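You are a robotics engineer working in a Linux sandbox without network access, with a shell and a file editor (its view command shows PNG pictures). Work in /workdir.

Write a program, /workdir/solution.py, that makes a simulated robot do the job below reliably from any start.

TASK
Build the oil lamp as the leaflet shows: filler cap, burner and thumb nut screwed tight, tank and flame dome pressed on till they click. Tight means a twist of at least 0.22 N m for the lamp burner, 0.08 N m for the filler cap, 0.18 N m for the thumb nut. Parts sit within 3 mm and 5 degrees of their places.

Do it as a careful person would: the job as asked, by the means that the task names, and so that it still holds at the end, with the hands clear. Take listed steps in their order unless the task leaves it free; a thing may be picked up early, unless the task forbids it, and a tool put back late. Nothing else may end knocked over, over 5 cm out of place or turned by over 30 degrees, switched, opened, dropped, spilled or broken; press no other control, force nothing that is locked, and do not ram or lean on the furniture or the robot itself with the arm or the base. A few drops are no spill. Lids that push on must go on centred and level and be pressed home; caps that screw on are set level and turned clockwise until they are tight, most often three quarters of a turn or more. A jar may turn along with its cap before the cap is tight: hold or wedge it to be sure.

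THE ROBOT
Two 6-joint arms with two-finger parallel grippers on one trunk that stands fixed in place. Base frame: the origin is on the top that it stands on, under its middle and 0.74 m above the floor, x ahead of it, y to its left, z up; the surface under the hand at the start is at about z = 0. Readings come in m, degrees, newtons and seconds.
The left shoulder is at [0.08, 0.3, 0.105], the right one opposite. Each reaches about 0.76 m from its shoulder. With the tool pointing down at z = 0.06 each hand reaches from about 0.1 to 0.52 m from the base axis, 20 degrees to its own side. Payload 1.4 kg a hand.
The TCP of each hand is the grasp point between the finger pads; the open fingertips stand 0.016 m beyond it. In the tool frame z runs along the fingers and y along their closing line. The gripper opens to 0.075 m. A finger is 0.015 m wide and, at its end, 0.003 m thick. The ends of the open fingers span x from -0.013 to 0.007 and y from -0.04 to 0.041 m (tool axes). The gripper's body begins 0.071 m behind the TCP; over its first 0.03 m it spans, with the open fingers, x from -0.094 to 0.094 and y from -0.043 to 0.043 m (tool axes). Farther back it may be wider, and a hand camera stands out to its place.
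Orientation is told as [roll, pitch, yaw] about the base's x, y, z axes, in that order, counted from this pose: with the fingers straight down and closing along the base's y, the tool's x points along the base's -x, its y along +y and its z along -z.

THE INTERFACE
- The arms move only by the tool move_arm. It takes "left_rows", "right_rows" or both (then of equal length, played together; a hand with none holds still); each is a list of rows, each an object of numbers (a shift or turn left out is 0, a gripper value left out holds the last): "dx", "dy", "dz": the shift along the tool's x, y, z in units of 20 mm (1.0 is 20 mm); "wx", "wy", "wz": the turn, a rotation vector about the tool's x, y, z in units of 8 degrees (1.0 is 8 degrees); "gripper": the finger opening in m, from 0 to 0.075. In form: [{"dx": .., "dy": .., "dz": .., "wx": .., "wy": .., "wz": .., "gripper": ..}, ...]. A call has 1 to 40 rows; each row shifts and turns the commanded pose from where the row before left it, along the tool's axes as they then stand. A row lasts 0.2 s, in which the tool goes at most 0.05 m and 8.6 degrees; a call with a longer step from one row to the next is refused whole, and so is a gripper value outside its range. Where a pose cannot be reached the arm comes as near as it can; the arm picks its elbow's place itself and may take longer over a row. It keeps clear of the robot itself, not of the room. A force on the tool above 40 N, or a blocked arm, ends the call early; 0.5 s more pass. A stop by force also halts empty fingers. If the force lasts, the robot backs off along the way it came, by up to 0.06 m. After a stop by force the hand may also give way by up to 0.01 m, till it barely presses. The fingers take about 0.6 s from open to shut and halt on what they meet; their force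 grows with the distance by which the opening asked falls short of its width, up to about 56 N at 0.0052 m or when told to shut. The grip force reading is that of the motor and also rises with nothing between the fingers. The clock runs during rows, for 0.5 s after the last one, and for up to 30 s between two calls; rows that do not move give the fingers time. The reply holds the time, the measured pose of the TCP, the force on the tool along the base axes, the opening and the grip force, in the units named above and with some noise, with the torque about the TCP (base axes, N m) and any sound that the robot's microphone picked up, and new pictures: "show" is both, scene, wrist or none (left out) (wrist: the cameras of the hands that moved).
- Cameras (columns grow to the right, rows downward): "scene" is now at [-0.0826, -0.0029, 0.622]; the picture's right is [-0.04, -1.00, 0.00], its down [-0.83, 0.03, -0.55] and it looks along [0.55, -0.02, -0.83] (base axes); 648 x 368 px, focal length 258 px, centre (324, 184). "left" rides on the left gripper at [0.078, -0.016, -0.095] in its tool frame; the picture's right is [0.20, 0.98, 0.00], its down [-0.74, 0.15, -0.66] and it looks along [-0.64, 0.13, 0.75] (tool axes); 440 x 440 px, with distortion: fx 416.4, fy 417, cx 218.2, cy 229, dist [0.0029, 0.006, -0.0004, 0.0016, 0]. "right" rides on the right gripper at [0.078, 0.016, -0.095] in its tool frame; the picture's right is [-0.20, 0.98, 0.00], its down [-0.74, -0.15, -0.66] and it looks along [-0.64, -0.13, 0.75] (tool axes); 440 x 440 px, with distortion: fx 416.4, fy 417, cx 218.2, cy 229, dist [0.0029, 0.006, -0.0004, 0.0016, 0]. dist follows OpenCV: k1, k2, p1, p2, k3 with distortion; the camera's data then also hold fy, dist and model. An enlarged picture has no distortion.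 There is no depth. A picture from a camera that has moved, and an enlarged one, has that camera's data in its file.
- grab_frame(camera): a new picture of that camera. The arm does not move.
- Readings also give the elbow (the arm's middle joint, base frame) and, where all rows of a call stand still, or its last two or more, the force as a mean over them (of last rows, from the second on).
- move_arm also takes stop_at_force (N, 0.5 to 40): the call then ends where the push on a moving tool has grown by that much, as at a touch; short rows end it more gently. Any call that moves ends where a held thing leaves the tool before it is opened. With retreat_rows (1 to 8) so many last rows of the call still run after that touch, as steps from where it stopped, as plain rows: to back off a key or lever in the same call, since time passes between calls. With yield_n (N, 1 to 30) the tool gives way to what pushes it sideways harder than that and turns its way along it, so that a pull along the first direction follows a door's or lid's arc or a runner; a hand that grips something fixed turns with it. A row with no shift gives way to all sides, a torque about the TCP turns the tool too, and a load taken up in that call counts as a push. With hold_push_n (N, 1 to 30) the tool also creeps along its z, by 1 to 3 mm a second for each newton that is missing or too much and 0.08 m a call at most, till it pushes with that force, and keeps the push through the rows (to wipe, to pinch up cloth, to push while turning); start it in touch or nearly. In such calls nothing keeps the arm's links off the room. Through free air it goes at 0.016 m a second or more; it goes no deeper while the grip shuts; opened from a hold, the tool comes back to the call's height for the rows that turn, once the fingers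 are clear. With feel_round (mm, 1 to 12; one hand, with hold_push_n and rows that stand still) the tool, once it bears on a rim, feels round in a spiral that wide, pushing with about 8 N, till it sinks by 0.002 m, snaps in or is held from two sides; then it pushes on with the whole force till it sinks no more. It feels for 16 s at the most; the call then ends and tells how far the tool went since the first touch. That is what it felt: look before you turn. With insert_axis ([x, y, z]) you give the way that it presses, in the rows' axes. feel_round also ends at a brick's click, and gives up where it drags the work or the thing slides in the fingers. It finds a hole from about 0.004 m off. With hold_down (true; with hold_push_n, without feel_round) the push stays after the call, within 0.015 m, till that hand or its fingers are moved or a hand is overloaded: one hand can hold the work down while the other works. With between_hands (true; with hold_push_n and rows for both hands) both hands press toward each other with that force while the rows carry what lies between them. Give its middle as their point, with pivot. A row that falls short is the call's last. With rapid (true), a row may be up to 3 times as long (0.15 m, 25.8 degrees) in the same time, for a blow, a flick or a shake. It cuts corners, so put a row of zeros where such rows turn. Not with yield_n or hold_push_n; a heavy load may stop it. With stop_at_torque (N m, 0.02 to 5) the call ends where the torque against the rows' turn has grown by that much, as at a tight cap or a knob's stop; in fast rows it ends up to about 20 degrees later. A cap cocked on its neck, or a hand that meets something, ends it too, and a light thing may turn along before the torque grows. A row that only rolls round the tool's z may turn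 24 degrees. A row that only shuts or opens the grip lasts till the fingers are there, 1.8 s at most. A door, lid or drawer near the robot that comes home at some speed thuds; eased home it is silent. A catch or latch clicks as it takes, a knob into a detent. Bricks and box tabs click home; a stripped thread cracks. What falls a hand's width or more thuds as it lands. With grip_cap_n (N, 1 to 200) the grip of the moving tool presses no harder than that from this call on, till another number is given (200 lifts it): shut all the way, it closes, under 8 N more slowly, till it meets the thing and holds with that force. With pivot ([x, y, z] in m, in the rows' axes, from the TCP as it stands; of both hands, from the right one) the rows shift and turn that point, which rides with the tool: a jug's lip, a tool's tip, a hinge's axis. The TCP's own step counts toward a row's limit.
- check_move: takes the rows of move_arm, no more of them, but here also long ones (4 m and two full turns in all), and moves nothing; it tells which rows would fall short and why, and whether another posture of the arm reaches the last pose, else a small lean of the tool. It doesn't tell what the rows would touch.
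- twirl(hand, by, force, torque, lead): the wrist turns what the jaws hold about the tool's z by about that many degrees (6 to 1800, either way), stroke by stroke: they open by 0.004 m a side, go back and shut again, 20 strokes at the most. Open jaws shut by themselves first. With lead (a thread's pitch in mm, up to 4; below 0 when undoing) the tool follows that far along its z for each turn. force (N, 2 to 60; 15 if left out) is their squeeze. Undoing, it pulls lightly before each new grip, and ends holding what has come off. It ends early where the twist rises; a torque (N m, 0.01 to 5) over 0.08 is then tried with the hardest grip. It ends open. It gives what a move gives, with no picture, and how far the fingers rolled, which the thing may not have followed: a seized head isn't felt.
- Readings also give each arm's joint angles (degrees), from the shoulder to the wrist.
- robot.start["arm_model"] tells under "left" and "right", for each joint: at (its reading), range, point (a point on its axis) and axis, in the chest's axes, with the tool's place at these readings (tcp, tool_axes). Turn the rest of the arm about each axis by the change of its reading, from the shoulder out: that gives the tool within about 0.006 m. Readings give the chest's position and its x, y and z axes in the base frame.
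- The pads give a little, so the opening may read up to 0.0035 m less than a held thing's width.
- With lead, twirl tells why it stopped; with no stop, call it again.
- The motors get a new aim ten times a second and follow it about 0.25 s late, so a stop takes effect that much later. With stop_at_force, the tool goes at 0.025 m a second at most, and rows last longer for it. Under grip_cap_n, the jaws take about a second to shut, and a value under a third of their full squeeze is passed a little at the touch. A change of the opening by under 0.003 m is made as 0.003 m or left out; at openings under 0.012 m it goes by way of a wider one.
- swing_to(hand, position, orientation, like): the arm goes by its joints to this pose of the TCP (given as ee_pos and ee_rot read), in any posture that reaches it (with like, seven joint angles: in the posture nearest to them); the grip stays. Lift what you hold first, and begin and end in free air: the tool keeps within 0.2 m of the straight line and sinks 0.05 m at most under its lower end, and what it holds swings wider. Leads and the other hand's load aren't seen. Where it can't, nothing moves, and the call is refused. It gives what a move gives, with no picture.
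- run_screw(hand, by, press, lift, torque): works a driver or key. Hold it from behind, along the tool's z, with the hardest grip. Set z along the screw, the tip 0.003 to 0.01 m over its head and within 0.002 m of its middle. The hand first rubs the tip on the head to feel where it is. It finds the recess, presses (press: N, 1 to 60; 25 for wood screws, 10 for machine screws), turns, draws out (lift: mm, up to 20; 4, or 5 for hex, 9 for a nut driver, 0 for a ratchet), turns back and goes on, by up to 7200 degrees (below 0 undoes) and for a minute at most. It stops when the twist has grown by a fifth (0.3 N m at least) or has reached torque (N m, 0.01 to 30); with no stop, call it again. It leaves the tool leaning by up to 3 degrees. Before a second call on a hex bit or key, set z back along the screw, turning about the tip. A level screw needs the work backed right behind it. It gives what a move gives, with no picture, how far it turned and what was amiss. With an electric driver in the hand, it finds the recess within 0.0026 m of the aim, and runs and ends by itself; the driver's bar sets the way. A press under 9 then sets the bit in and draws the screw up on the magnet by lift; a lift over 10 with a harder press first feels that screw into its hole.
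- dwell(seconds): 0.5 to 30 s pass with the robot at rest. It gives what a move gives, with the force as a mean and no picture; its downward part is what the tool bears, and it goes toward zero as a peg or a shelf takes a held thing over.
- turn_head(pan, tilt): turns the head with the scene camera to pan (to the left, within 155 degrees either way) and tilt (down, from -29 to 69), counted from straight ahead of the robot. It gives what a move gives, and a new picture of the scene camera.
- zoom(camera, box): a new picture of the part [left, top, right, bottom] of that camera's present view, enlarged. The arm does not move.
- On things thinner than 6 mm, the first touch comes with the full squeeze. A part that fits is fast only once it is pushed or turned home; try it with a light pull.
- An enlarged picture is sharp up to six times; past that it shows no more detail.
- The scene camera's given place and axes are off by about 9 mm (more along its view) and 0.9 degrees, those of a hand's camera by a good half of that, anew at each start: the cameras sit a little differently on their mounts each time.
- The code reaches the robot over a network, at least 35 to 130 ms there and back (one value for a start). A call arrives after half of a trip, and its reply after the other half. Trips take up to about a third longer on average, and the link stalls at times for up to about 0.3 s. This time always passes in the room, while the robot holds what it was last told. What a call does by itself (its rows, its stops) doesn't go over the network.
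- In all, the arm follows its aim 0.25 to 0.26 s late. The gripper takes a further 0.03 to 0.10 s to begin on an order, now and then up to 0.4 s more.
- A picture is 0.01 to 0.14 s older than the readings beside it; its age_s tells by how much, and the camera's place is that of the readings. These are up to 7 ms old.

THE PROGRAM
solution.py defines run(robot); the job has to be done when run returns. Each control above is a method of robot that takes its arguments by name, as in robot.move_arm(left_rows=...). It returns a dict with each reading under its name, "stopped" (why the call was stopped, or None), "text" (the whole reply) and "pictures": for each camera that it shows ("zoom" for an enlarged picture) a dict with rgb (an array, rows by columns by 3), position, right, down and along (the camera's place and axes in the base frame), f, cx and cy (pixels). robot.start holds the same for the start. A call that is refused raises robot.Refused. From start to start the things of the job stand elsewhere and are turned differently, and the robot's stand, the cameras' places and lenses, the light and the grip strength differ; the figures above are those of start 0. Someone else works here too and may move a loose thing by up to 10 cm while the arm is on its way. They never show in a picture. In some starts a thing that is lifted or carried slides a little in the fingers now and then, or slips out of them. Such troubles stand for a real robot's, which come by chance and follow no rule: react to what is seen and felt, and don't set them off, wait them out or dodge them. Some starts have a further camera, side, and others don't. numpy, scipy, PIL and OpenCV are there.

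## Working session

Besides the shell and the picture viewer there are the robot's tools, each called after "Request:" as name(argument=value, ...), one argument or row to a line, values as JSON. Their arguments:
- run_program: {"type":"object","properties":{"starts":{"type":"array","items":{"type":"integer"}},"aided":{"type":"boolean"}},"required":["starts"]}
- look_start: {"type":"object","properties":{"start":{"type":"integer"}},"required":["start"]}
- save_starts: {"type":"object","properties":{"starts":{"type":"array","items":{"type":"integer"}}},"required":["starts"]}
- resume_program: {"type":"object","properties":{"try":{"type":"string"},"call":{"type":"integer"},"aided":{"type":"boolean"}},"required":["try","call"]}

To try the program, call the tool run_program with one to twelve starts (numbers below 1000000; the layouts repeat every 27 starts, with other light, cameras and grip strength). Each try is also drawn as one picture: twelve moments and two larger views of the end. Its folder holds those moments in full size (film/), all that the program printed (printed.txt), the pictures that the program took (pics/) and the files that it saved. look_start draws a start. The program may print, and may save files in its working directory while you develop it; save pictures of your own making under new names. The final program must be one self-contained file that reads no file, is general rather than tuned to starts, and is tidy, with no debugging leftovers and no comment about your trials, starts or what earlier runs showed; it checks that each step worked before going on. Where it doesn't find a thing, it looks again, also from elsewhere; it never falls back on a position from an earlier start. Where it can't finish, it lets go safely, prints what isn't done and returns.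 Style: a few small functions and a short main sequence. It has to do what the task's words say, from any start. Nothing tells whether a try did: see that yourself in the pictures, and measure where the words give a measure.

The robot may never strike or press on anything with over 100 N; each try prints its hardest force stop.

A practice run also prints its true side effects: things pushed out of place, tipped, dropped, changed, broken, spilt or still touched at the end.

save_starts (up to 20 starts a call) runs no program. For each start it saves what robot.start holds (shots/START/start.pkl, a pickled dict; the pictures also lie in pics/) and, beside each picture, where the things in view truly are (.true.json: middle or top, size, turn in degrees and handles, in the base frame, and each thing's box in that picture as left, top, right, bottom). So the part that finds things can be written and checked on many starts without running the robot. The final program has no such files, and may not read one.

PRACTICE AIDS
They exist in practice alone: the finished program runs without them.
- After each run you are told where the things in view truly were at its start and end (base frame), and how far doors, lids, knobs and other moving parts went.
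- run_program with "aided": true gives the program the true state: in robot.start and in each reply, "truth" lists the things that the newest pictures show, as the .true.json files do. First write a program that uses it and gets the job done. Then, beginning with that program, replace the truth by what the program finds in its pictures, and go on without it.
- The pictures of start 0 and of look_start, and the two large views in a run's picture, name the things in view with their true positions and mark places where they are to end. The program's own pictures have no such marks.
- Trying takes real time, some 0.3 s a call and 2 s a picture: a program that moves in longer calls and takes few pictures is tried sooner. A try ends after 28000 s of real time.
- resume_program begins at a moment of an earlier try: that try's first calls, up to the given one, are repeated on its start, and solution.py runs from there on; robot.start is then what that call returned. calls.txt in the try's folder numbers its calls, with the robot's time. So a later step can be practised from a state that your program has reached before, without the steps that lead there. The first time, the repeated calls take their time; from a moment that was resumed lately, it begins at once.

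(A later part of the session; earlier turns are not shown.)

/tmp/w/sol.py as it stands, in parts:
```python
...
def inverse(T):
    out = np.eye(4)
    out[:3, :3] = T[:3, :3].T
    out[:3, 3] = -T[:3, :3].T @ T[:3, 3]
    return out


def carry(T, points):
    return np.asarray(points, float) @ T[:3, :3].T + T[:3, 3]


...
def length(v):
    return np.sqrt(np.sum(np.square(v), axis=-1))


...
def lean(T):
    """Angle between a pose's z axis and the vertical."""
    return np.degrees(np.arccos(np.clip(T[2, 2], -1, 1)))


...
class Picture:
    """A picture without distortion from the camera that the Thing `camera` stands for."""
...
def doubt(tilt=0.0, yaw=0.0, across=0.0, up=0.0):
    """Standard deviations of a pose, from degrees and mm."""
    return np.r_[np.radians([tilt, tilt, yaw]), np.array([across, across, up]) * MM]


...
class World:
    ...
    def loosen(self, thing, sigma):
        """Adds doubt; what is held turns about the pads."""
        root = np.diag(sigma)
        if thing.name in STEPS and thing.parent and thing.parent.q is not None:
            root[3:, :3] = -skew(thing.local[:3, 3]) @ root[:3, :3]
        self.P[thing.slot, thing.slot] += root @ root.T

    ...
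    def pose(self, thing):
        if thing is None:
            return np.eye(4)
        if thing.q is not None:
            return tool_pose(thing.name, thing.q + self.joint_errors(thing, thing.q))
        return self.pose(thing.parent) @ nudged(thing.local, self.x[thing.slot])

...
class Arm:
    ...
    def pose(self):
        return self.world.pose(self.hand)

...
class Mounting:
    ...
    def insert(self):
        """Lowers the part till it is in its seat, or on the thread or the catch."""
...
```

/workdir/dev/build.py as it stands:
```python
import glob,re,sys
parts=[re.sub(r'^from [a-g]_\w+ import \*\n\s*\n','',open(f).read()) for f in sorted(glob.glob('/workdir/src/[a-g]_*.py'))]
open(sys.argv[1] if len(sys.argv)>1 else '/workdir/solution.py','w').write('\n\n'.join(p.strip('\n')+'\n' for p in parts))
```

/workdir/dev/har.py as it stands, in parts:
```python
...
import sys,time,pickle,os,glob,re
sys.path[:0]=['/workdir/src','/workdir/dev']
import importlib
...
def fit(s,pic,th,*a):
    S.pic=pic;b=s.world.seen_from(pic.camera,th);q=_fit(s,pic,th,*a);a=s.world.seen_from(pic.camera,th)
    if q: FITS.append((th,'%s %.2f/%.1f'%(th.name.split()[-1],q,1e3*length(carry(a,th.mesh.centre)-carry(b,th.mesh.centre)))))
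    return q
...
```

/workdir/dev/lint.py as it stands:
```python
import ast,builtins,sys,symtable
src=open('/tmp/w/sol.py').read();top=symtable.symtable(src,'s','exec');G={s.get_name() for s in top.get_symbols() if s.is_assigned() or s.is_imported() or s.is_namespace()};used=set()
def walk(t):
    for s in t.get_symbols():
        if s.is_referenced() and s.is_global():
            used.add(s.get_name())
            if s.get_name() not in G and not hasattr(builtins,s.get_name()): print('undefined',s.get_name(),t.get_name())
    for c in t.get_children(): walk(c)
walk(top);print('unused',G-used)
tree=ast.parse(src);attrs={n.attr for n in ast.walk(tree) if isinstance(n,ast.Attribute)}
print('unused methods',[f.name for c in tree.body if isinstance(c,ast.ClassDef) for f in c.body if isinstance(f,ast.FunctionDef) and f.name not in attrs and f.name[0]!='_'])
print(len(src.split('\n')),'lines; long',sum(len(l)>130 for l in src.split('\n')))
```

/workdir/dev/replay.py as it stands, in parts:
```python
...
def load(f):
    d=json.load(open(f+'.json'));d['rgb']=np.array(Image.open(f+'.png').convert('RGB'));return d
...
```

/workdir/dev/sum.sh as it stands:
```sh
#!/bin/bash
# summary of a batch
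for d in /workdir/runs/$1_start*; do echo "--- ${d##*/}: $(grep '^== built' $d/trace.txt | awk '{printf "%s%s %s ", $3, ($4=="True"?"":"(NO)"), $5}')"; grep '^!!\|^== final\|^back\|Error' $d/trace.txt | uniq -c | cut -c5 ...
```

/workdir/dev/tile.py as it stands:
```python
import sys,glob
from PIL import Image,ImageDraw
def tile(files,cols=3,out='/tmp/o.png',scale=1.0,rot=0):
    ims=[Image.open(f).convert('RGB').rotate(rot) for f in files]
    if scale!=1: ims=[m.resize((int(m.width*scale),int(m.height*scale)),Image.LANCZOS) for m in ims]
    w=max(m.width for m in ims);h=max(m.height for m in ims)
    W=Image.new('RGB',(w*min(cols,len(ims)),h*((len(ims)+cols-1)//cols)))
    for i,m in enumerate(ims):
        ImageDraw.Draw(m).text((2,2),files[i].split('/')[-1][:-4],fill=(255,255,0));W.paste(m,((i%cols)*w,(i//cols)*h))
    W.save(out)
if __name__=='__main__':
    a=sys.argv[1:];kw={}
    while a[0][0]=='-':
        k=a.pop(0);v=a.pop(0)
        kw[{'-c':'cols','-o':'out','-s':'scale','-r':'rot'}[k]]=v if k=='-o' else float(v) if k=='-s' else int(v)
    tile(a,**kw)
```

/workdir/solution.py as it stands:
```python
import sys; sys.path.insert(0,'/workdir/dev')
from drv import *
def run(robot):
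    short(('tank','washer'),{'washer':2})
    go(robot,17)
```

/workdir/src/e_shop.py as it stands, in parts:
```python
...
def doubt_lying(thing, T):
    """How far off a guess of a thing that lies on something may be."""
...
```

Request:
run_program(
  starts=[118,122,123,124,125,126],
)

```text
start 118: the program ran to its end; ended at 643 s after 345 calls; force stops 0; side effects: none; picture: runs/040_start118/film.png
truly, at the start (base frame, m): lamp stand middle [0.37, 0.08, 0.106], turned -35.0 degrees; cork washer middle [0.598, 0.239, 0.01], turned -135.0 degrees; lamp wick middle [0.636, 0.276, 0.06], turned -135.0 degrees; chimney collar middle [0.171, -0.249, 0.01], turned -129.0 degrees; glass chimney middle [0.244, -0.055, 0.08], turned 23.0 degrees; tin reflector middle [0.584, 0.363, 0.016], turned -96.0 degrees; oil tank middle [0.395, 0.302, 0.033], turned 1.0 degrees; lamp burner middle [0.057, 0.074, 0.022], turned 63.0 degrees; flame dome middle [0.216, -0.176, 0.02], turned -121.0 degrees; filler cap middle [0.126, 0.022, 0.008], turned 145.0 degrees; thumb nut middle [0.174, 0.123, 0.007], turned -175.0 degrees; leaflet middle [0.452, -0.225, 0.133], turned -135.0 degrees
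truly, at the end (base frame, m): lamp stand middle [0.279, -0.003, 0.106], turned -111.0 degrees; cork washer middle [0.314, 0.008, 0.012], turned 139.0 degrees; lamp wick middle [0.636, 0.276, 0.06], turned -135.0 degrees; chimney collar middle [0.171, -0.249, 0.01], turned -129.0 degrees; glass chimney middle [0.358, 0.435, 0.08], turned -144.0 degrees; tin reflector middle [0.584, 0.363, 0.016], turned -96.0 degrees; oil tank middle [0.25, 0.008, 0.043], turned -111.0 degrees; lamp burner middle [0.057, 0.074, 0.022], turned 63.0 degrees; flame dome middle [0.216, -0.176, 0.02], turned -121.0 degrees; filler cap middle [0.126, 0.022, 0.008], turned 145.0 degrees; thumb nut middle [0.174, 0.123, 0.007], turned -175.0 degrees

start 122: the program ran to its end; ended at 555 s after 377 calls; force stops 0; side effects: none; picture: runs/040_start122/film.png
truly, at the start (base frame, m): lamp stand middle [0.383, 0.023, 0.106], turned -86.0 degrees; cork washer middle [0.405, 0.225, 0.02], turned -90.0 degrees; lamp wick middle [0.405, 0.295, 0.06], turned -90.0 degrees; chimney collar middle [0.441, -0.133, 0.01], turned 12.0 degrees; glass chimney middle [0.385, -0.386, 0.08], turned -74.0 degrees; tin reflector middle [0.514, 0.394, 0.016], turned -127.0 degrees; oil tank middle [0.186, 0.051, 0.033], turned -151.0 degrees; lamp burner middle [0.318, -0.154, 0.022], turned -57.0 degrees; flame dome middle [0.351, 0.155, 0.02], turned -105.0 degrees; filler cap middle [0.319, -0.305, 0.008], turned 28.0 degrees; thumb nut middle [0.5, -0.28, 0.007], turned -15.0 degrees; leaflet middle [0.652, -0.158, 0.133], turned -95.0 degrees
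truly, at the end (base frame, m): lamp stand middle [0.268, 0.0, 0.106], turned -114.0 degrees; cork washer middle [0.246, 0.028, 0.062], turned -133.0 degrees; lamp wick middle [0.405, 0.295, 0.06], turned -90.0 degrees; chimney collar middle [0.441, -0.133, 0.01], turned 12.0 degrees; glass chimney middle [0.385, -0.386, 0.08], turned -74.0 degrees; tin reflector middle [0.514, 0.394, 0.016], turned -127.0 degrees; oil tank middle [0.24, 0.012, 0.043], turned -114.0 degrees; lamp burner middle [0.318, -0.154, 0.022], turned -57.0 degrees; flame dome middle [0.354, 0.158, 0.02], turned -114.0 degrees; filler cap middle [0.319, -0.305, 0.008], turned 28.0 degrees; thumb nut middle [0.5, -0.28, 0.007], turned -15.0 degrees

start 123: the program ran to its end; ended at 630 s after 367 calls; force stops 0; side effects: none; picture: runs/040_start123/film.png
truly, at the start (base frame, m): lamp stand middle [0.377, -0.019, 0.106], turned -169.0 degrees; cork washer middle [0.405, 0.175, 0.02], turned -90.0 degrees; lamp wick middle [0.405, 0.245, 0.06], turned -90.0 degrees; chimney collar middle [0.328, -0.436, 0.01], turned 144.0 degrees; glass chimney middle [0.203, -0.171, 0.08], turned -10.0 degrees; tin reflector middle [0.416, 0.387, 0.018], turned -90.0 degrees; oil tank middle [0.185, 0.055, 0.033], turned -24.0 degrees; lamp burner middle [0.247, -0.298, 0.022], turned 174.0 degrees; flame dome middle [0.399, -0.265, 0.02], turned 59.0 degrees; filler cap middle [0.233, -0.071, 0.008], turned -165.0 degrees; thumb nut middle [0.371, -0.177, 0.007], turned 98.0 degrees; leaflet middle [0.649, -0.16, 0.133], turned -87.0 degrees
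truly, at the end (base frame, m): lamp stand middle [0.278, 0.008, 0.106], turned -121.0 degrees; cork washer middle [0.259, 0.039, 0.062], turned 128.0 degrees; lamp wick middle [0.405, 0.245, 0.06], turned -90.0 degrees; chimney collar middle [0.328, -0.436, 0.01], turned 144.0 degrees; glass chimney middle [0.232, 0.348, 0.08], turned 82.0 degrees; tin reflector middle [0.416, 0.387, 0.018], turned -90.0 degrees; oil tank middle [0.252, 0.024, 0.043], turned -121.0 degrees; lamp burner middle [0.247, -0.298, 0.022], turned 174.0 degrees; flame dome middle [0.399, -0.265, 0.02], turned 59.0 degrees; filler cap middle [0.403, -0.369, 0.008], turned -72.0 degrees; thumb nut middle [0.371, -0.177, 0.007], turned 98.0 degrees

start 124: the program ran to its end; ended at 669 s after 380 calls; force stops 0; side effects: none; picture: runs/040_start124/film.png
truly, at the start (base frame, m): lamp stand middle [0.354, -0.036, 0.106], turned -175.0 degrees; cork washer middle [0.408, 0.236, 0.016], turned -91.0 degrees; lamp wick middle [0.405, 0.295, 0.06], turned -90.0 degrees; chimney collar middle [0.467, -0.431, 0.01], turned -70.0 degrees; glass chimney middle [0.353, -0.219, 0.08], turned 149.0 degrees; tin reflector middle [0.38, 0.432, 0.017], turned -51.0 degrees; oil tank middle [0.277, 0.163, 0.033], turned -104.0 degrees; lamp burner middle [0.166, 0.001, 0.022], turned 149.0 degrees; flame dome middle [0.267, -0.337, 0.02], turned 10.0 degrees; filler cap middle [0.072, -0.158, 0.008], turned 69.0 degrees; thumb nut middle [0.486, 0.019, 0.007], turned 59.0 degrees; leaflet middle [0.646, -0.211, 0.133], turned -88.0 degrees
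truly, at the end (base frame, m): lamp stand middle [0.213, -0.015, 0.106], turned -135.0 degrees; cork washer middle [0.202, 0.018, 0.062], turned 37.0 degrees; lamp wick middle [0.405, 0.295, 0.06], turned -90.0 degrees; chimney collar middle [0.467, -0.431, 0.01], turned -70.0 degrees; glass chimney middle [0.353, -0.219, 0.08], turned 149.0 degrees; tin reflector middle [0.38, 0.432, 0.017], turned -51.0 degrees; oil tank middle [0.191, 0.007, 0.043], turned -134.0 degrees; lamp burner middle [0.36, -0.378, 0.022], turned 91.0 degrees; flame dome middle [0.267, -0.337, 0.02], turned 10.0 degrees; filler cap middle [0.072, -0.158, 0.008], turned 69.0 degrees; thumb nut middle [0.486, 0.019, 0.007], turned 59.0 degrees

start 125: the program ran to its end; ended at 658 s after 436 calls; force stops 0; side effects: lamp tank is still touched; picture: runs/040_start125/film.png
truly, at the start (base frame, m): lamp stand middle [0.301, -0.205, 0.106], turned -24.0 degrees; cork washer middle [0.269, 0.021, 0.02], turned -45.0 degrees; lamp wick middle [0.219, 0.071, 0.06], turned -45.0 degrees; chimney collar middle [0.675, -0.389, 0.01], turned 116.0 degrees; glass chimney middle [0.781, -0.436, 0.08], turned 0.0 degrees; tin reflector middle [0.396, -0.011, 0.016], turned -167.0 degrees; oil tank middle [0.088, -0.096, 0.033], turned -113.0 degrees; lamp burner middle [0.5, -0.224, 0.022], turned 6.0 degrees; flame dome middle [0.239, -0.414, 0.02], turned 0.0 degrees; filler cap middle [0.435, -0.526, 0.008], turned 113.0 degrees; thumb nut middle [0.444, -0.27, 0.007], turned 131.0 degrees; leaflet middle [0.698, -0.044, 0.133], turned -46.0 degrees
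truly, at the end (base frame, m): lamp stand middle [0.388, -0.12, 0.106], turned -111.0 degrees; cork washer middle [0.269, 0.021, 0.02], turned -45.0 degrees; lamp wick middle [0.219, 0.071, 0.06], turned -45.0 degrees; chimney collar middle [0.675, -0.389, 0.01], turned 116.0 degrees; glass chimney middle [0.781, -0.436, 0.08], turned 0.0 degrees; oil tank middle [0.188, -0.12, 0.033], turned -122.0 degrees; lamp burner middle [0.394, -0.391, 0.022], turned 18.0 degrees; flame dome middle [0.239, -0.414, 0.02], turned 0.0 degrees; filler cap middle [0.435, -0.526, 0.008], turned 113.0 degrees; thumb nut middle [0.468, -0.315, 0.007], turned -138.0 degrees

start 126: the program ran to its end; ended at 770 s after 392 calls; force stops 0; side effects: none; picture: runs/040_start126/film.png
truly, at the start (base frame, m): lamp stand middle [0.354, -0.039, 0.106], turned -65.0 degrees; cork washer middle [0.406, 0.193, 0.01], turned -91.0 degrees; lamp wick middle [0.405, 0.245, 0.06], turned -90.0 degrees; chimney collar middle [0.305, -0.328, 0.01], turned -55.0 degrees; glass chimney middle [0.445, -0.456, 0.08], turned 169.0 degrees; tin reflector middle [0.388, 0.394, 0.018], turned 12.0 degrees; oil tank middle [0.248, 0.319, 0.033], turned -75.0 degrees; flame dome middle [0.489, -0.312, 0.02], turned -29.0 degrees; filler cap middle [0.386, -0.253, 0.008], turned 88.0 degrees; thumb nut middle [0.225, -0.182, 0.007], turned -66.0 degrees; leaflet middle [0.652, -0.268, 0.133], turned -85.0 degrees
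truly, at the end (base frame, m): lamp stand middle [0.28, -0.013, 0.106], turned -110.0 degrees; cork washer middle [0.298, -0.011, 0.035], turned -114.0 degrees; lamp wick middle [0.405, 0.245, 0.06], turned -90.0 degrees; chimney collar middle [0.305, -0.328, 0.01], turned -55.0 degrees; glass chimney middle [0.445, -0.456, 0.08], turned 169.0 degrees; tin reflector middle [0.388, 0.394, 0.018], turned 12.0 degrees; oil tank middle [0.251, -0.002, 0.043], turned -111.0 degrees; lamp burner middle [0.261, -0.475, 0.022], turned -24.0 degrees; flame dome middle [0.489, -0.312, 0.02], turned -29.0 degrees; filler cap middle [0.386, -0.253, 0.008], turned 88.0 degrees; thumb nut middle [0.225, -0.182, 0.007], turned -66.0 degrees
```

```bash
cd /workdir; cp bak/solution_036.py solution.py; bash dev/sum.sh 040 | cut -c1-170; for s in 118 122 123 124 126; do echo $s; grep -h -A3 "'stop_at_force': 6" runs/040_start$s/trace.txt | grep -v '^--' | cut -c1-150 | grep "force': 6\|grip_cap"; done; echo; grep '^>\|^!!' runs/040_start125/trace.txt | cut -c1-90 | grep -v 'let_go\|lay_down'
```

```text
--- 040_start118: tank t278 
  1 !! injected at [320.   18.7 280. ] lean 29
  1 !! washer: dropped
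  7 !! washer: no way to move the washer
  1 !! OVERTIME
--- 040_start122: tank t306 washer t532 
  1 !! injected at [260.4 -31.7 403. ] lean 55
  1 !! washer: dropped
  1 !! injected at [209.1  30.  108.6] lean 5
  1 !! washer: dropped
  1 !! washer: not done: cap, burner, wick, collar, dome, reflector, nut, chimney
  1 == final tank 0.1/0.2/0.4 washer 1.1/0.5/0.8
--- 040_start123: tank t404 washer t605 
  1 !! injected at [405.4 103.9 117.2] lean 13
  1 !! washer: dropped
  1 !! injected at [410.  102.7 124.3] lean 16
  1 !! washer: dropped
  1 !! washer: not done: cap, burner, wick, collar, dome, reflector, nut, chimney
  1 == final tank 0.5/0.5/0.3 washer 1.0/0.2/0.5
--- 040_start124: tank t270 washer t645 
  1 !! injected at [211.4  18.5 103.8] lean 1
  1 !! washer: dropped
  1 !! washer: a pose is out of reach
  1 !! injected at [246.   46.1 148.8] lean 50
  1 !! washer: dropped
  1 !! washer: not done: cap, burner, wick, collar, dome, reflector, nut, chimney
  1 == final tank 1.0/0.1/0.1 washer 0.8/0.3/0.3
--- 040_start125: 
  1 !! tank: the burner is not where it was
  2 !! tank: the tank is not where it was
  1 !! tank: the right hand has no proper grip
  1 !! OVERTIME
--- 040_start126: tank t211 
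  1 !! injected at [385.  122.5  87.9] lean 6
  1 !! washer: dropped
  1 !! injected at [274.4  -3.4 147.9] lean 9
  1 !! washer: dropped
  1 !! washer: the washer is not to be seen
  1 !! OVERTIME
118
#172 t302  L n6 {'stop_at_force': 6} p [597.3 239.5  27.7] F [-1.8  0.   2. ] M [0.03, 0.04, 0.04] g69.6/0 stopped in row 4: 
#174 t305  L n1 {'grip_cap_n': 25} p [597.2 239.6  27.9] F [ 0.  -0.2  1.3] M [0.09, 0.11, 0.01] g47.2/23 
122
#288 t430  R n6 {'stop_at_force': 6} p [102.2   3.5  24.1] F [0.6 0.9 1.5] M [0.01, 0.06, 0.02] g71.7/0 stopped in row 5: 
#290 t432  R n1 {'grip_cap_n': 25} p [101.8   3.8  24.2] F [0.  0.3 0.4] M [0.01, 0.02, -0.03] g48.8/24 
#338 t501  L n6 {'stop_at_force': 6} p [170.7  68.2  14.8] F [0.8 0.3 2.9] M [-0.08, 0.05, 0.02] g71.7/0 stopped in row 3: 
#340 t504  L n1 {'grip_cap_n': 25} p [170.4  66.7  14.7] F [-0.6  0.6  0.3] M [0.01, -0.01, 0.01] g47.5/23 
123
#285 t495  L n6 {'stop_at_force': 6} p [388.3 109.6  16.3] F [-0.7  0.   3. ] M [-0.02, -0.19, -0.03] g72.2/0 stopped in row 5: 
#287 t498  L n1 {'grip_cap_n': 25} p [389.3 109.5  16. ] F [-0.7  0.4  0.7] M [0.01, -0.02, 0.0] g48.9/22 
#327 t564  L n6 {'stop_at_force': 6} p [406.8  89.3  15.5] F [-0.3  0.7  0.9] M [-0.01, 0.03, -0.02] g72.5/0 stopped in row 5: 
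#329 t567  L n1 {'grip_cap_n': 25} p [407.   89.4  15.6] F [0.1 0.1 0.1] M [0.04, 0.01, 0.01] g47.6/21 
124
#162 t297  L n6 {'stop_at_force': 6} p [407.5 235.9  29.2] F [-0.1  0.5  0.8] M [0.02, 0.01, -0.01] g69.6/0 
#164 t300  L n1 {'grip_cap_n': 25} p [408.8 236.2  27.8] F [-0.7 -0.3  0.5] M [0.08, -0.03, -0.01] g47.5/25 
126
#137 t250  L n6 {'stop_at_force': 6} p [402.  195.3  24.2] F [ 0.2 -0.2  5.7] M [0.04, -0.11, -0.03] g69.6/0 stopped in row 6: 
#139 t253  L n1 {'grip_cap_n': 25} p [402.7 195.3  24.2] F [-0.   0.1  1.2] M [-0.01, -0.02, -0.02] g48.1/27 

> set_aside burner (real 220s)
> take burner right w44 f22 t10 a0 (real 221s)
!! tank: the burner is not where it was
> recover (real 247s)
> set_aside burner (real 304s)
> take burner right w44 f4 t10 a0 (real 304s)
> set_aside nut (real 402s)
> take nut right w26 f0 t30 a0 (real 402s)
> set_aside reflector (real 488s)
> take reflector left w16 f0 t70 a0 (real 489s)
> slide_on (real 584s)
> take stand left w66 f2 t30 a0 (real 584s)
> mount tank (real 698s)
> take tank right w58 f1 t0 a10 (real 712s)
!! tank: the tank is not where it was
> recover (real 729s)
> mount tank (real 781s)
> take tank right w58 f1 t5 a10 (real 801s)
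!! tank: the tank is not where it was
> recover (real 818s)
> mount tank (real 864s)
> take tank right w58 f1 t0 a20 (real 883s)
!! tank: the right hand has no proper grip
> recover (real 906s)
> mount tank (real 955s)
> take tank left w58 f0 t20 a-10 (real 970s)
> unload left (real 1001s)
!! OVERTIME
```

```bash
cd /workdir/runs/040_start125; sed -n '/> mount tank/,$p' trace.txt | grep -v 'ask \|bearings scene\|survey' | cut -c1-135 | grep -A9 '> take tank' | head -60; ls raw*; python3 ../../dev/tile.py -c 4 -s 0.75 -o /tmp/w/a.jpg $(ls raw* | sed 's/raw\([0-9]*\).pkl/v\1.jpg/'); grep calib trace.txt
```

```text
> take tank right w58 f1 t0 a10 (real 712s)
#249 t455  R n1 {'grip_cap_n': 200} p [ 340.  -294.5  542. ] F [-0.4 -0.  -1.6] M [-0.06, 0.06, 0.04] g75.1/0 
#251 t460  R n23  p [168.5 -52.8 155.6] F [-0.1 -0.2  0.4] M [-0.01, -0.05, 0.0] g75.1/0 
#252 t462  R n8  p [ 81.1 -89.5  96.8] F [ 0.2 -0.1  1. ] M [-0.02, -0.02, 0.03] g75.1/0 
  #253 look R: fingers 0.67/0.1, tank 0.44/7.2 
#254 t465  R n6  p [ 78.5 -78.6  66.7] F [0.5 0.8 0.1] M [-0.04, -0.02, -0.02] g75.1/0 
  #255 look R: fingers 0.68/0.0 MISS tank
  find tank False 2.6s
!! tank: the tank is not where it was
> recover (real 729s)
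--
> take tank right w58 f1 t5 a10 (real 801s)
#309 t511  R n1 {'grip_cap_n': 200} p [ 339.5 -294.7  537.8] F [ 0.1 -0.9 -0.8] M [-0.01, 0.03, 0.01] g75.1/0 
#311 t517  R n23  p [167.2 -50.3 158.6] F [0.1 0.6 0.5] M [0.0, -0.08, -0.04] g75.1/0 
#312 t519  R n8  p [ 82.2 -85.8 100.2] F [0.7 0.5 0.6] M [0.03, -0.03, 0.05] g75.1/0 
  #313 look R: fingers 0.70/0.0, tank 0.41/1.1, wick 0.52/3.7 
#314 t521  R n6  p [ 79.2 -79.   70.3] F [-0.  -0.2  0.6] M [0.01, -0.01, 0.04] g75.1/0 
  #315 look R: fingers 0.69/0.0 MISS tank
  find tank False 2.6s
!! tank: the tank is not where it was
> recover (real 818s)
--
> take tank right w58 f1 t0 a20 (real 883s)
#362 t567  R n1 {'grip_cap_n': 200} p [ 338.6 -294.5  541.2] F [-0.2 -0.3 -1.4] M [-0.02, 0.04, -0.04] g75.1/0 
#364 t572  R n23  p [205.9 -58.6 160.8] F [0.1 0.2 0.7] M [-0.01, -0.03, -0.02] g75.1/0 
#365 t574  R n8  p [ 97.2 -93.2  93.3] F [0.4 0.1 0.8] M [-0.03, -0.01, -0.04] g75.1/0 
  #366 look R: fingers 0.72/0.1, tank 0.63/2.7, rack 0.47/0.6, washer 0.62/0.9 
#367 t576  R n5  p [ 85.2 -85.8  68.2] F [ 0.  -0.4  0.4] M [-0.04, -0.02, 0.0] g75.1/0 
  #368 look R: fingers 0.74/0.0, tank 0.63/0.9, rack 0.61/0.5 
#369 t578  R n3 {'stop_at_force': 20} p [ 81.7 -83.8  57.2] F [ 0.2 -0.3  0.8] M [-0.01, -0.03, 0.03] g75.1/0 
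#370 t580  R n4 {'stop_at_force': 15} p [ 74.9 -81.6  40.3] F [ 0.6 -0.5  0.9] M [-0.05, 0.0, 0.0] g75.1/0 
#371 t581  R n3 {'stop_at_force': 20} p [ 74.9 -82.7  37.4] F [-0.9 -1.5 -0.2] M [0.0, 0.0, 0.06] g75.1/0 
--
> take tank left w58 f0 t20 a-10 (real 970s)
#413 t626  L n1 {'grip_cap_n': 200} p [339.7 307.5 529.2] F [ 0.   0.1 -0.1] M [0.01, 0.03, 0.02] g75.1/0 
#415 t632  L n26  p [206.5 -80.5 167. ] F [-0.6 -0.2  0.5] M [-0.01, -0.03, 0.04] g75.1/0 
#416 t634  L n8  p [103.  -85.   95.7] F [-0.2  0.2  0.8] M [-0.03, -0.05, 0.03] g75.1/0 
  #417 look L: fingers 0.84/0.0, tank 0.76/3.3 
#418 t636  L n5  p [ 93.3 -97.3  69.3] F [ 0.2 -0.   0.8] M [0.03, 0.05, -0.03] g75.1/0 
  #419 look L: fingers 0.82/0.0, tank 0.79/0.8 
#420 t638  L n3 {'stop_at_force': 20} p [ 91.2 -97.2  60.2] F [-0.1  1.2  0.4] M [0.02, -0.02, -0.01] g75.1/0 
#421 t640  L n4 {'stop_at_force': 15} p [  84.3 -102.6   44.3] F [ 0.3 -0.   0.7] M [-0.01, 0.04, -0.01] g75.1/0 
#422 t641  L n3 {'stop_at_force': 20} p [  84.8 -103.2   41.5] F [-0.4  2.4 -0.6] M [0.01, 0.04, 0.02] g75.1/0 
raw070.pkl
raw255.pkl
raw315.pkl
  calib left [-0.84, -0.67, 0.84, 0.6, -2.54, 0.6] sd [0.17, 0.17, 0.23, 0.28, 0.23, 0.24] cam [-0.18, -0.18, 0.35] [2.8, -1.0, 0.5]
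  calib right [-1.65, 1.45, -0.39, 3.61, 0.67, -0.49] sd [0.17, 0.2, 0.23, 0.2, 0.22, 0.23] cam [0.04, 0.14, -0.86] [1.4, 5.0, 4.9]
```

View /tmp/w/a.jpg

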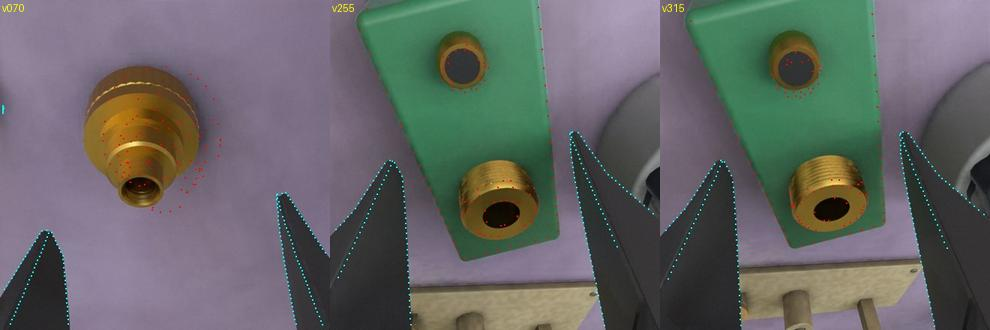

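```bash
cd /tmp/w; cat > t125.py <<'E'
import sys; sys.path.insert(0,'/workdir/dev')
from har import *
for f in sorted(glob.glob('/workdir/runs/03[1-9]_start*/raw*.pkl')+glob.glob('/workdir/runs/040_start*/raw*.pkl')):
    try:
        wb,cam,data,names=pickle.load(open(f,'rb'));w=pickle.loads(wb)
    except Exception as e: continue
    if not names: continue
    cam=w.things[cam];th=w.things[names[-1]]
    if th.parent is not None or th.local is None or th.handled and th.name!='tank': continue
    pic=Picture(cam,data);sv=w.x,w.P.copy();o=[];T0=w.pose(th)
    for sg in (0.6*doubt_lying(th,w.pose(th)),doubt(2,4*(th.name in ANGULAR),5,3),doubt(3,5*(th.name in ANGULAR),8,5)):
        w.x,w.P=sv[0],sv[1].copy();w.loosen(th,sg)
        q=w.fit(pic,th,0.01);T1=w.pose(th);o.append('q %.2f d %4.1f tilt %.1f'%(q,1e3*length(carry(T1,th.mesh.centre)-carry(T0,th.mesh.centre)),lean(inverse(T0)@T1)))
    print(f[14:-4].replace('_start','/'),th.name,' | '.join(o))
E
OMP_NUM_THREADS=1 timeout 200 python3 t125.py 2>&1 | tail -50
```

```text
031/50/raw552 collar q 0.32 d  9.8 tilt 0.0 | q 0.63 d  6.0 tilt 0.7 | q 0.62 d  6.2 tilt 0.9
032/29/raw089 tank q 0.21 d  2.9 tilt 0.0 | q 0.70 d  4.3 tilt 0.5 | q 0.72 d  4.6 tilt 0.5
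033/56/raw086 tank q 0.25 d  3.2 tilt 0.0 | q 0.72 d  4.2 tilt 0.8 | q 0.73 d  4.4 tilt 0.8
033/61/raw139 tank q 0.31 d  2.2 tilt 0.0 | q 0.73 d  3.8 tilt 1.8 | q 0.73 d  4.1 tilt 1.8
033/64/raw844 nut q 0.00 d  0.0 tilt 0.0 | q 0.00 d  0.0 tilt 0.0 | q 0.08 d 27.3 tilt 2.4
034/72/raw147 tank q 0.19 d  5.7 tilt 0.1 | q 0.33 d 11.8 tilt 2.5 | q 0.37 d 10.6 tilt 2.5
034/72/raw196 tank q 0.19 d  3.7 tilt 0.0 | q 0.32 d 11.4 tilt 2.5 | q 0.36 d 11.6 tilt 2.6
034/72/raw245 tank q 0.15 d  4.3 tilt 0.0 | q 0.27 d  4.9 tilt 1.3 | q 0.34 d 10.0 tilt 3.0
034/72/raw292 tank q 0.15 d  7.2 tilt 0.0 | q 0.18 d  4.1 tilt 2.5 | q 0.39 d 12.5 tilt 1.8
034/72/raw341 tank q 0.19 d  5.9 tilt 0.0 | q 0.22 d  4.7 tilt 1.3 | q 0.28 d 10.8 tilt 2.3
034/72/raw390 tank q 0.16 d  6.2 tilt 0.1 | q 0.30 d 11.2 tilt 1.9 | q 0.36 d 11.6 tilt 1.3
034/72/raw439 tank q 0.17 d  6.0 tilt 0.1 | q 0.29 d  9.0 tilt 3.5 | q 0.36 d 12.6 tilt 1.6
034/72/raw488 tank q 0.15 d  5.5 tilt 0.1 | q 0.30 d 11.3 tilt 2.6 | q 0.34 d 11.6 tilt 2.7
034/72/raw537 tank q 0.30 d 16.0 tilt 0.0 | q 0.40 d 12.2 tilt 1.1 | q 0.41 d 12.6 tilt 1.2
034/72/raw586 tank q 0.37 d 15.3 tilt 0.0 | q 0.43 d 10.6 tilt 2.1 | q 0.37 d 10.3 tilt 2.8
034/72/raw635 tank q 0.20 d  5.1 tilt 0.0 | q 0.23 d  5.6 tilt 0.9 | q 0.34 d 12.7 tilt 2.1
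034/72/raw684 tank q 0.17 d  3.1 tilt 0.0 | q 0.30 d 10.7 tilt 1.9 | q 0.34 d 11.3 tilt 2.6
034/72/raw733 tank q 0.14 d  5.3 tilt 0.1 | q 0.23 d  4.1 tilt 1.3 | q 0.34 d 11.3 tilt 1.5
034/72/raw782 tank q 0.15 d  4.2 tilt 0.0 | q 0.25 d 10.5 tilt 2.7 | q 0.34 d 11.0 tilt 1.9
034/72/raw831 tank q 0.15 d  3.2 tilt 0.0 | q 0.27 d 10.3 tilt 2.3 | q 0.28 d 10.9 tilt 2.5
034/72/raw880 tank q 0.15 d  3.7 tilt 0.0 | q 0.25 d  9.7 tilt 3.6 | q 0.30 d 10.9 tilt 3.1
034/72/raw929 tank q 0.18 d 23.6 tilt 0.0 | q 0.43 d 10.7 tilt 6.2 | q 0.49 d 10.8 tilt 6.2
034/72/raw978 tank q 0.17 d  4.3 tilt 0.0 | q 0.29 d 11.4 tilt 1.8 | q 0.32 d 11.8 tilt 1.9
034/76/raw448 burner q 0.00 d  0.0 tilt 0.0 | q 0.00 d  0.0 tilt 0.0 | q 0.00 d  0.0 tilt 0.0
035/83/raw088 tank q 0.38 d  3.7 tilt 0.0 | q 0.71 d  3.8 tilt 0.5 | q 0.72 d  3.9 tilt 0.5
035/83/raw487 tank q 0.17 d  4.7 tilt 0.0 | q 0.16 d  8.3 tilt 2.4 | q 0.25 d 22.0 tilt 4.9
039/122/raw098 tank q 0.31 d  4.5 tilt 0.0 | q 0.70 d  7.2 tilt 0.8 | q 0.71 d  7.6 tilt 0.8
039/122/raw130 tank q 0.32 d  6.5 tilt 0.0 | q 0.72 d  8.6 tilt 0.8 | q 0.74 d  9.0 tilt 0.8
039/122/raw160 tank q 0.19 d  6.5 tilt 0.0 | q 0.67 d  6.6 tilt 2.2 | q 0.68 d  6.9 tilt 2.3
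039/122/raw207 tank q 0.28 d  3.4 tilt 0.0 | q 0.60 d  6.1 tilt 2.0 | q 0.65 d  6.9 tilt 2.1
039/122/raw277 tank q 0.30 d 14.3 tilt 0.0 | q 0.71 d 14.0 tilt 1.8 | q 0.71 d 14.3 tilt 1.8
040/125/raw070 burner q 0.35 d  8.0 tilt 0.0 | q 0.62 d  8.7 tilt 0.4 | q 0.68 d  9.1 tilt 0.4
040/125/raw255 tank q 0.35 d  0.5 tilt 0.1 | q 0.67 d  2.5 tilt 1.4 | q 0.66 d  2.6 tilt 1.4
040/125/raw315 tank q 0.36 d  1.3 tilt 0.0 | q 0.68 d  3.6 tilt 1.0 | q 0.67 d  3.8 tilt 1.0
```

```bash
cd /workdir && python3 dev/build.py /tmp/w/sol.py && python3 dev/lint.py; wc -l src/*.py; grep -n "def fit" -A48 src/e_shop.py
```

```text
unused {'run'}
unused methods []
2472 lines; long 1
   280 src/a_geometry.py
   179 src/b_things.py
   451 src/c_vision.py
   288 src/d_arm.py
   397 src/e_shop.py
   463 src/f_job.py
   419 src/g_mount.py
  2477 total
103:    def fit(self, picture, thing, wanted=False):
104-        """Fits a thing; one in a hand may have slid and a wanted one may have been nudged, if enough shows to tell."""
105-        loose = thing.parent if thing.mounted and thing.name == "tank" else thing
106-        holder = next((arm for arm in self.arms if arm.load is loose), None)
107-        if holder:
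108-            doubts = SLIDES if thing.colour != "glass" or picture.camera is holder.camera else SLIDES[:1]
109-        elif wanted and loose.parent is None and thing.name != "rack":
110-            doubts = [doubt(), 0.6 * doubt_lying(loose, self.world.pose(loose))]
111-        else:
112-            doubts = [doubt()]
113-        if len(doubts) > 1 and self.world.showing(picture, thing)[1] < 0.25:
114-            doubts = doubts[:1]
115-        quality = self.world.refit(picture, thing, LEAST_FIT.get(thing.colour, 0.38), loose, doubts, self.possible)
116-        if quality and thing.parent is None:
117-            self.ground(thing)
118-        return quality
119-
120-    def possible(self, thing):
121-        """No part sinks deeper onto the lamp than its seat."""
122-        if thing.name not in STEPS or thing.mounted or self.host_of(thing) not in self.lamp():
123-            return True
124-        x, y, z = (inverse(self.seat_of(thing)) @ self.world.pose(thing))[:3, 3]
125-        return np.hypot(x, y) > 8 * MM or z > -4 * MM
126-
127-    def ground(self, thing):
128-        """A loose thing neither sinks into what it lies on nor hovers over it."""
129-        for _ in range(1 + thing.handled):
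130-            points = carry(self.world.pose(thing), thing.mesh.points)
131-            levels = [self.floors((points + aside) * (1, 1, 0), thing)[:, 2] for aside in 0.006 * corners((-1, 1), (-1, 1), [0])]
132-            heights = points[:, 2] - np.min(levels, axis=0)
133-            i = heights.argmin()
134-            if -0.025 < heights[i] < 0.005 * (thing.name != "reflector" and np.ptp(levels, axis=0)[i] < MM):
135-                self.world.ground(thing, points[i], points[i, 2] - heights[i])
136-
137-    def lamp(self):
138-        return [thing for thing in self.world.placed() if thing.in_lamp()]
139-
140-    def host_of(self, part):
141-        return self.things[STEPS[part.name].host]
142-
143-    def seat_of(self, part):
144-        return self.world.pose(self.host_of(part)) @ shift(*np.multiply(STEPS[part.name].seat, MM))
145-
146-    def in_view(self):
147-        """The things whose places are known well enough to be fitted."""
148-        return [thing for thing in self.things.values() if thing.known() and thing.name != "leaflet"]
149-
150-    def look(self, camera, point, radius, things=()):
151-        """Fits these things and all others in a camera's view; tells which of them were seen."""
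```

```bash
cd /workdir && grep -n "def refit" -A60 src/c_vision.py; grep -n "def doubt" -A22 src/*.py; cat dev/lint.py
```

```text
302:    def refit(self, picture, thing, least, loose, doubts, possible):
303-        """Fits a thing that may have moved with the loose one by one of these doubts: the farther, the better it must fit."""
304-        saved, best, pose = (self.x, self.P), (0.0, self.x, self.P), self.pose(thing)
305-        for sigma in doubts:
306-            self.x, self.P = saved[0], saved[1].copy()
307-            self.loosen(loose, sigma)
308-            quality = self.fit(picture, thing, least)
309-            if quality > (1.1 + 25 * apart(thing.mesh, pose, self.pose(thing))) * best[0] and possible(thing):
310-                best, pose = (quality, self.x, self.P), self.pose(thing)
311-        quality, self.x, self.P = best
312-        return quality
313-
314-    def trial(self, picture, thing, T, sigma):
315-        """How well the thing fits from that pose on its parent, and the pose reached; nothing is changed."""
316-        saved = self.x.copy(), self.P.copy(), thing.local
317-        self.put(thing, T, sigma, thing.parent)
318-        result = self.fit(picture, thing, 0.2) * self.colour_share(picture, thing), self.seen_from(thing.parent, thing)
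319-        self.x, self.P, thing.local = saved
320-        return result
321-
322-    def respin(self, picture, thing):
323-        """The reflector's dish looks alike at every turn: takes the turn at which the sleeve shows best, and tells how well."""
324-        start, sleeve, options = self.seen_from(thing.parent, thing), Mesh(*SLEEVE), []
325-        self.x = self.x.copy()
326-        self.x[thing.slot] = 0
327-        for angle in range(-60, 61, 5):
328-            thing.local = start @ DISH @ turn(2, angle) @ inverse(DISH)
329-            T = self.seen_from(picture.camera, thing)
330-            points, normals = edge_points(picture, sleeve, T, 150)
331-            seen = self.in_sight(picture, carry(T, points))
332-            suits = match(picture, picture.pixels(carry(T, points[seen])), normals[seen], 1.5) if seen.any() else 0
333-            options.append((np.sqrt(seen.mean()) * (suits - 0.1) - 0.02 * bool(angle) - abs(angle) / 1500, angle, thing.local))
334-        score, angle, thing.local = max(options, key=lambda option: option[0])
335-        if angle:
336-            self.loosen(thing, doubt(3, 3, 1, 1))
337-            self.fit(picture, thing, 0.2)
338-        return score
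339-
340-    # ------------------------------------------------------------ searching
341-
342-    def showing(self, picture, thing):
343-        """Points (camera frame) of the thing that show, and which share they are of all that it turns to the camera."""
344-        T = self.seen_from(picture.camera, thing)
345-        points = carry(T, thing.mesh.samples(150, inverse(T)[:3, 3]))
346-        seen = self.in_sight(picture, points)
347-        return points[seen], seen.sum() / max(np.sum(~thing.mesh.hides(T, points)), 1)
348-
349-    def colour_share(self, picture, thing):
350-        """How much of the thing shows with the colour that it should have."""
351-        points, share = self.showing(picture, thing)
352-        return tinted(picture, thing, self.seen_from(picture.camera, thing), points) * min(share / 0.6, 1) if share else 0.0
353-
354-    def covered(self, picture):
355-        """Mask of the pixels that show the arms or a known thing on which nothing lies."""
356-        mask = np.zeros(picture.rgb.shape[:2], np.uint8)
357-        for at, radius in zip(*self.arms_before(picture.camera)):
358-            cv2.circle(mask, picture.pixels(at).astype(int).tolist(), int(picture.f * radius * length(at) / at[2] ** 2), 1, -1)
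359-        for thing in self.placed():
360-            if thing.mesh and thing.name != "rack":
361-                points = carry(self.seen_from(picture.camera, thing), thing.mesh.points)
362-                for face in thing.mesh.faces[np.all(points[thing.mesh.faces, 2] > 0.02, axis=1)]:
src/c_vision.py:97:def doubt(tilt=0.0, yaw=0.0, across=0.0, up=0.0):
src/c_vision.py-98-    """Standard deviations of a pose, from degrees and mm."""
src/c_vision.py-99-    return np.r_[np.radians([tilt, tilt, yaw]), np.array([across, across, up]) * MM]
src/c_vision.py-100-
src/c_vision.py-101-
src/c_vision.py-102-def skew(v):
src/c_vision.py-103-    return np.array([[0, -v[2], v[1]], [v[2], 0, -v[0]], [-v[1], v[0], 0]])
src/c_vision.py-104-
src/c_vision.py-105-
src/c_vision.py-106-class World:
src/c_vision.py-107-    """The things, and a Kalman filter over the errors of their poses and of the arms' joints."""
src/c_vision.py-108-
src/c_vision.py-109-    def __init__(self):
src/c_vision.py-110-        self.things = {}
src/c_vision.py-111-        self.x = np.zeros(0)
src/c_vision.py-112-        self.P = np.zeros((0, 0))
src/c_vision.py-113-
src/c_vision.py-114-    def add(self, thing, size=6):
src/c_vision.py-115-        thing.slot = slice(len(self.x), len(self.x) + size)
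src/c_vision.py-116-        self.x, self.P = np.pad(self.x, (0, size)), np.pad(self.P, (0, size))
src/c_vision.py-117-        self.things[thing.name] = thing
src/c_vision.py-118-        return thing
src/c_vision.py-119-
--
src/e_shop.py:39:def doubt_lying(thing, T):
src/e_shop.py-40-    """How far off a guess of a thing that lies on something may be."""
src/e_shop.py-41-    if thing.name == "wick" and lean(T) < 20:
src/e_shop.py-42-        return doubt(2, 0, 8, 0.7)
src/e_shop.py-43-    if thing.name in ("reflector", "washer") or lean(T) % 180 > 1 or T[2, 3] > 0.005:
src/e_shop.py-44-        return doubt_leaning(thing, T)
src/e_shop.py-45-    return doubt(0.1, 6 * (thing.name in ANGULAR), 8, 0.2)
src/e_shop.py-46-
src/e_shop.py-47-
src/e_shop.py:48:def doubt_leaning(thing, T):
src/e_shop.py-49-    """The same for a thing that may lean on an edge."""
src/e_shop.py-50-    return doubt(7, 7, 8, 7 if thing.name == "washer" else 4)
src/e_shop.py-51-
src/e_shop.py-52-
src/e_shop.py-53-class Shop:
src/e_shop.py-54-    """The robot with its arms and cameras, and all that it has seen."""
src/e_shop.py-55-
src/e_shop.py-56-    def __init__(self, robot):
src/e_shop.py-57-        self.robot, self.world = robot, World()
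src/e_shop.py-58-        self.things = {thing.name: self.world.add(thing) for thing in make_things()}
src/e_shop.py-59-        for thing in (make_trunk(), make_plates()):
src/e_shop.py-60-            self.world.put(self.world.add(thing), np.eye(4), doubt())
src/e_shop.py-61-        self.head, self.top = self.world.add(Thing("scene")), self.world.add(Thing("table top"))
src/e_shop.py-62-        self.arms = [Arm(self, name) for name in SIDE]
src/e_shop.py-63-        self.arms[0].other, self.arms[1].other = self.arms[::-1]
src/e_shop.py-64-        self.wanted, self.troubles, self.clicked, self.allowance = None, 0, False, 0.0
src/e_shop.py-65-        self.grasps, self.last_seen, self.time = [], {}, 0.0
src/e_shop.py-66-
src/e_shop.py-67-    def call(self, control, **arguments):
src/e_shop.py-68-        reply = getattr(self.robot, control)(**arguments)
src/e_shop.py-69-        for arm in self.arms:
src/e_shop.py-70-            arm.read(reply)
import ast,builtins,sys,symtable
src=open('/tmp/w/sol.py').read();top=symtable.symtable(src,'s','exec');G={s.get_name() for s in top.get_symbols() if s.is_assigned() or s.is_imported() or s.is_namespace()};used=set()
def walk(t):
    for s in t.get_symbols():
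        if s.is_referenced() and s.is_global():
            used.add(s.get_name())
            if s.get_name() not in G and not hasattr(builtins,s.get_name()): print('undefined',s.get_name(),t.get_name())
    for c in t.get_children(): walk(c)
walk(top);print('unused',G-used)
tree=ast.parse(src);attrs={n.attr for n in ast.walk(tree) if isinstance(n,ast.Attribute)}
print('unused methods',[f.name for c in tree.body if isinstance(c,ast.ClassDef) for f in c.body if isinstance(f,ast.FunctionDef) and f.name not in attrs and f.name[0]!='_'])
print(len(src.split('\n')),'lines; long',sum(len(l)>130 for l in src.split('\n')))
```

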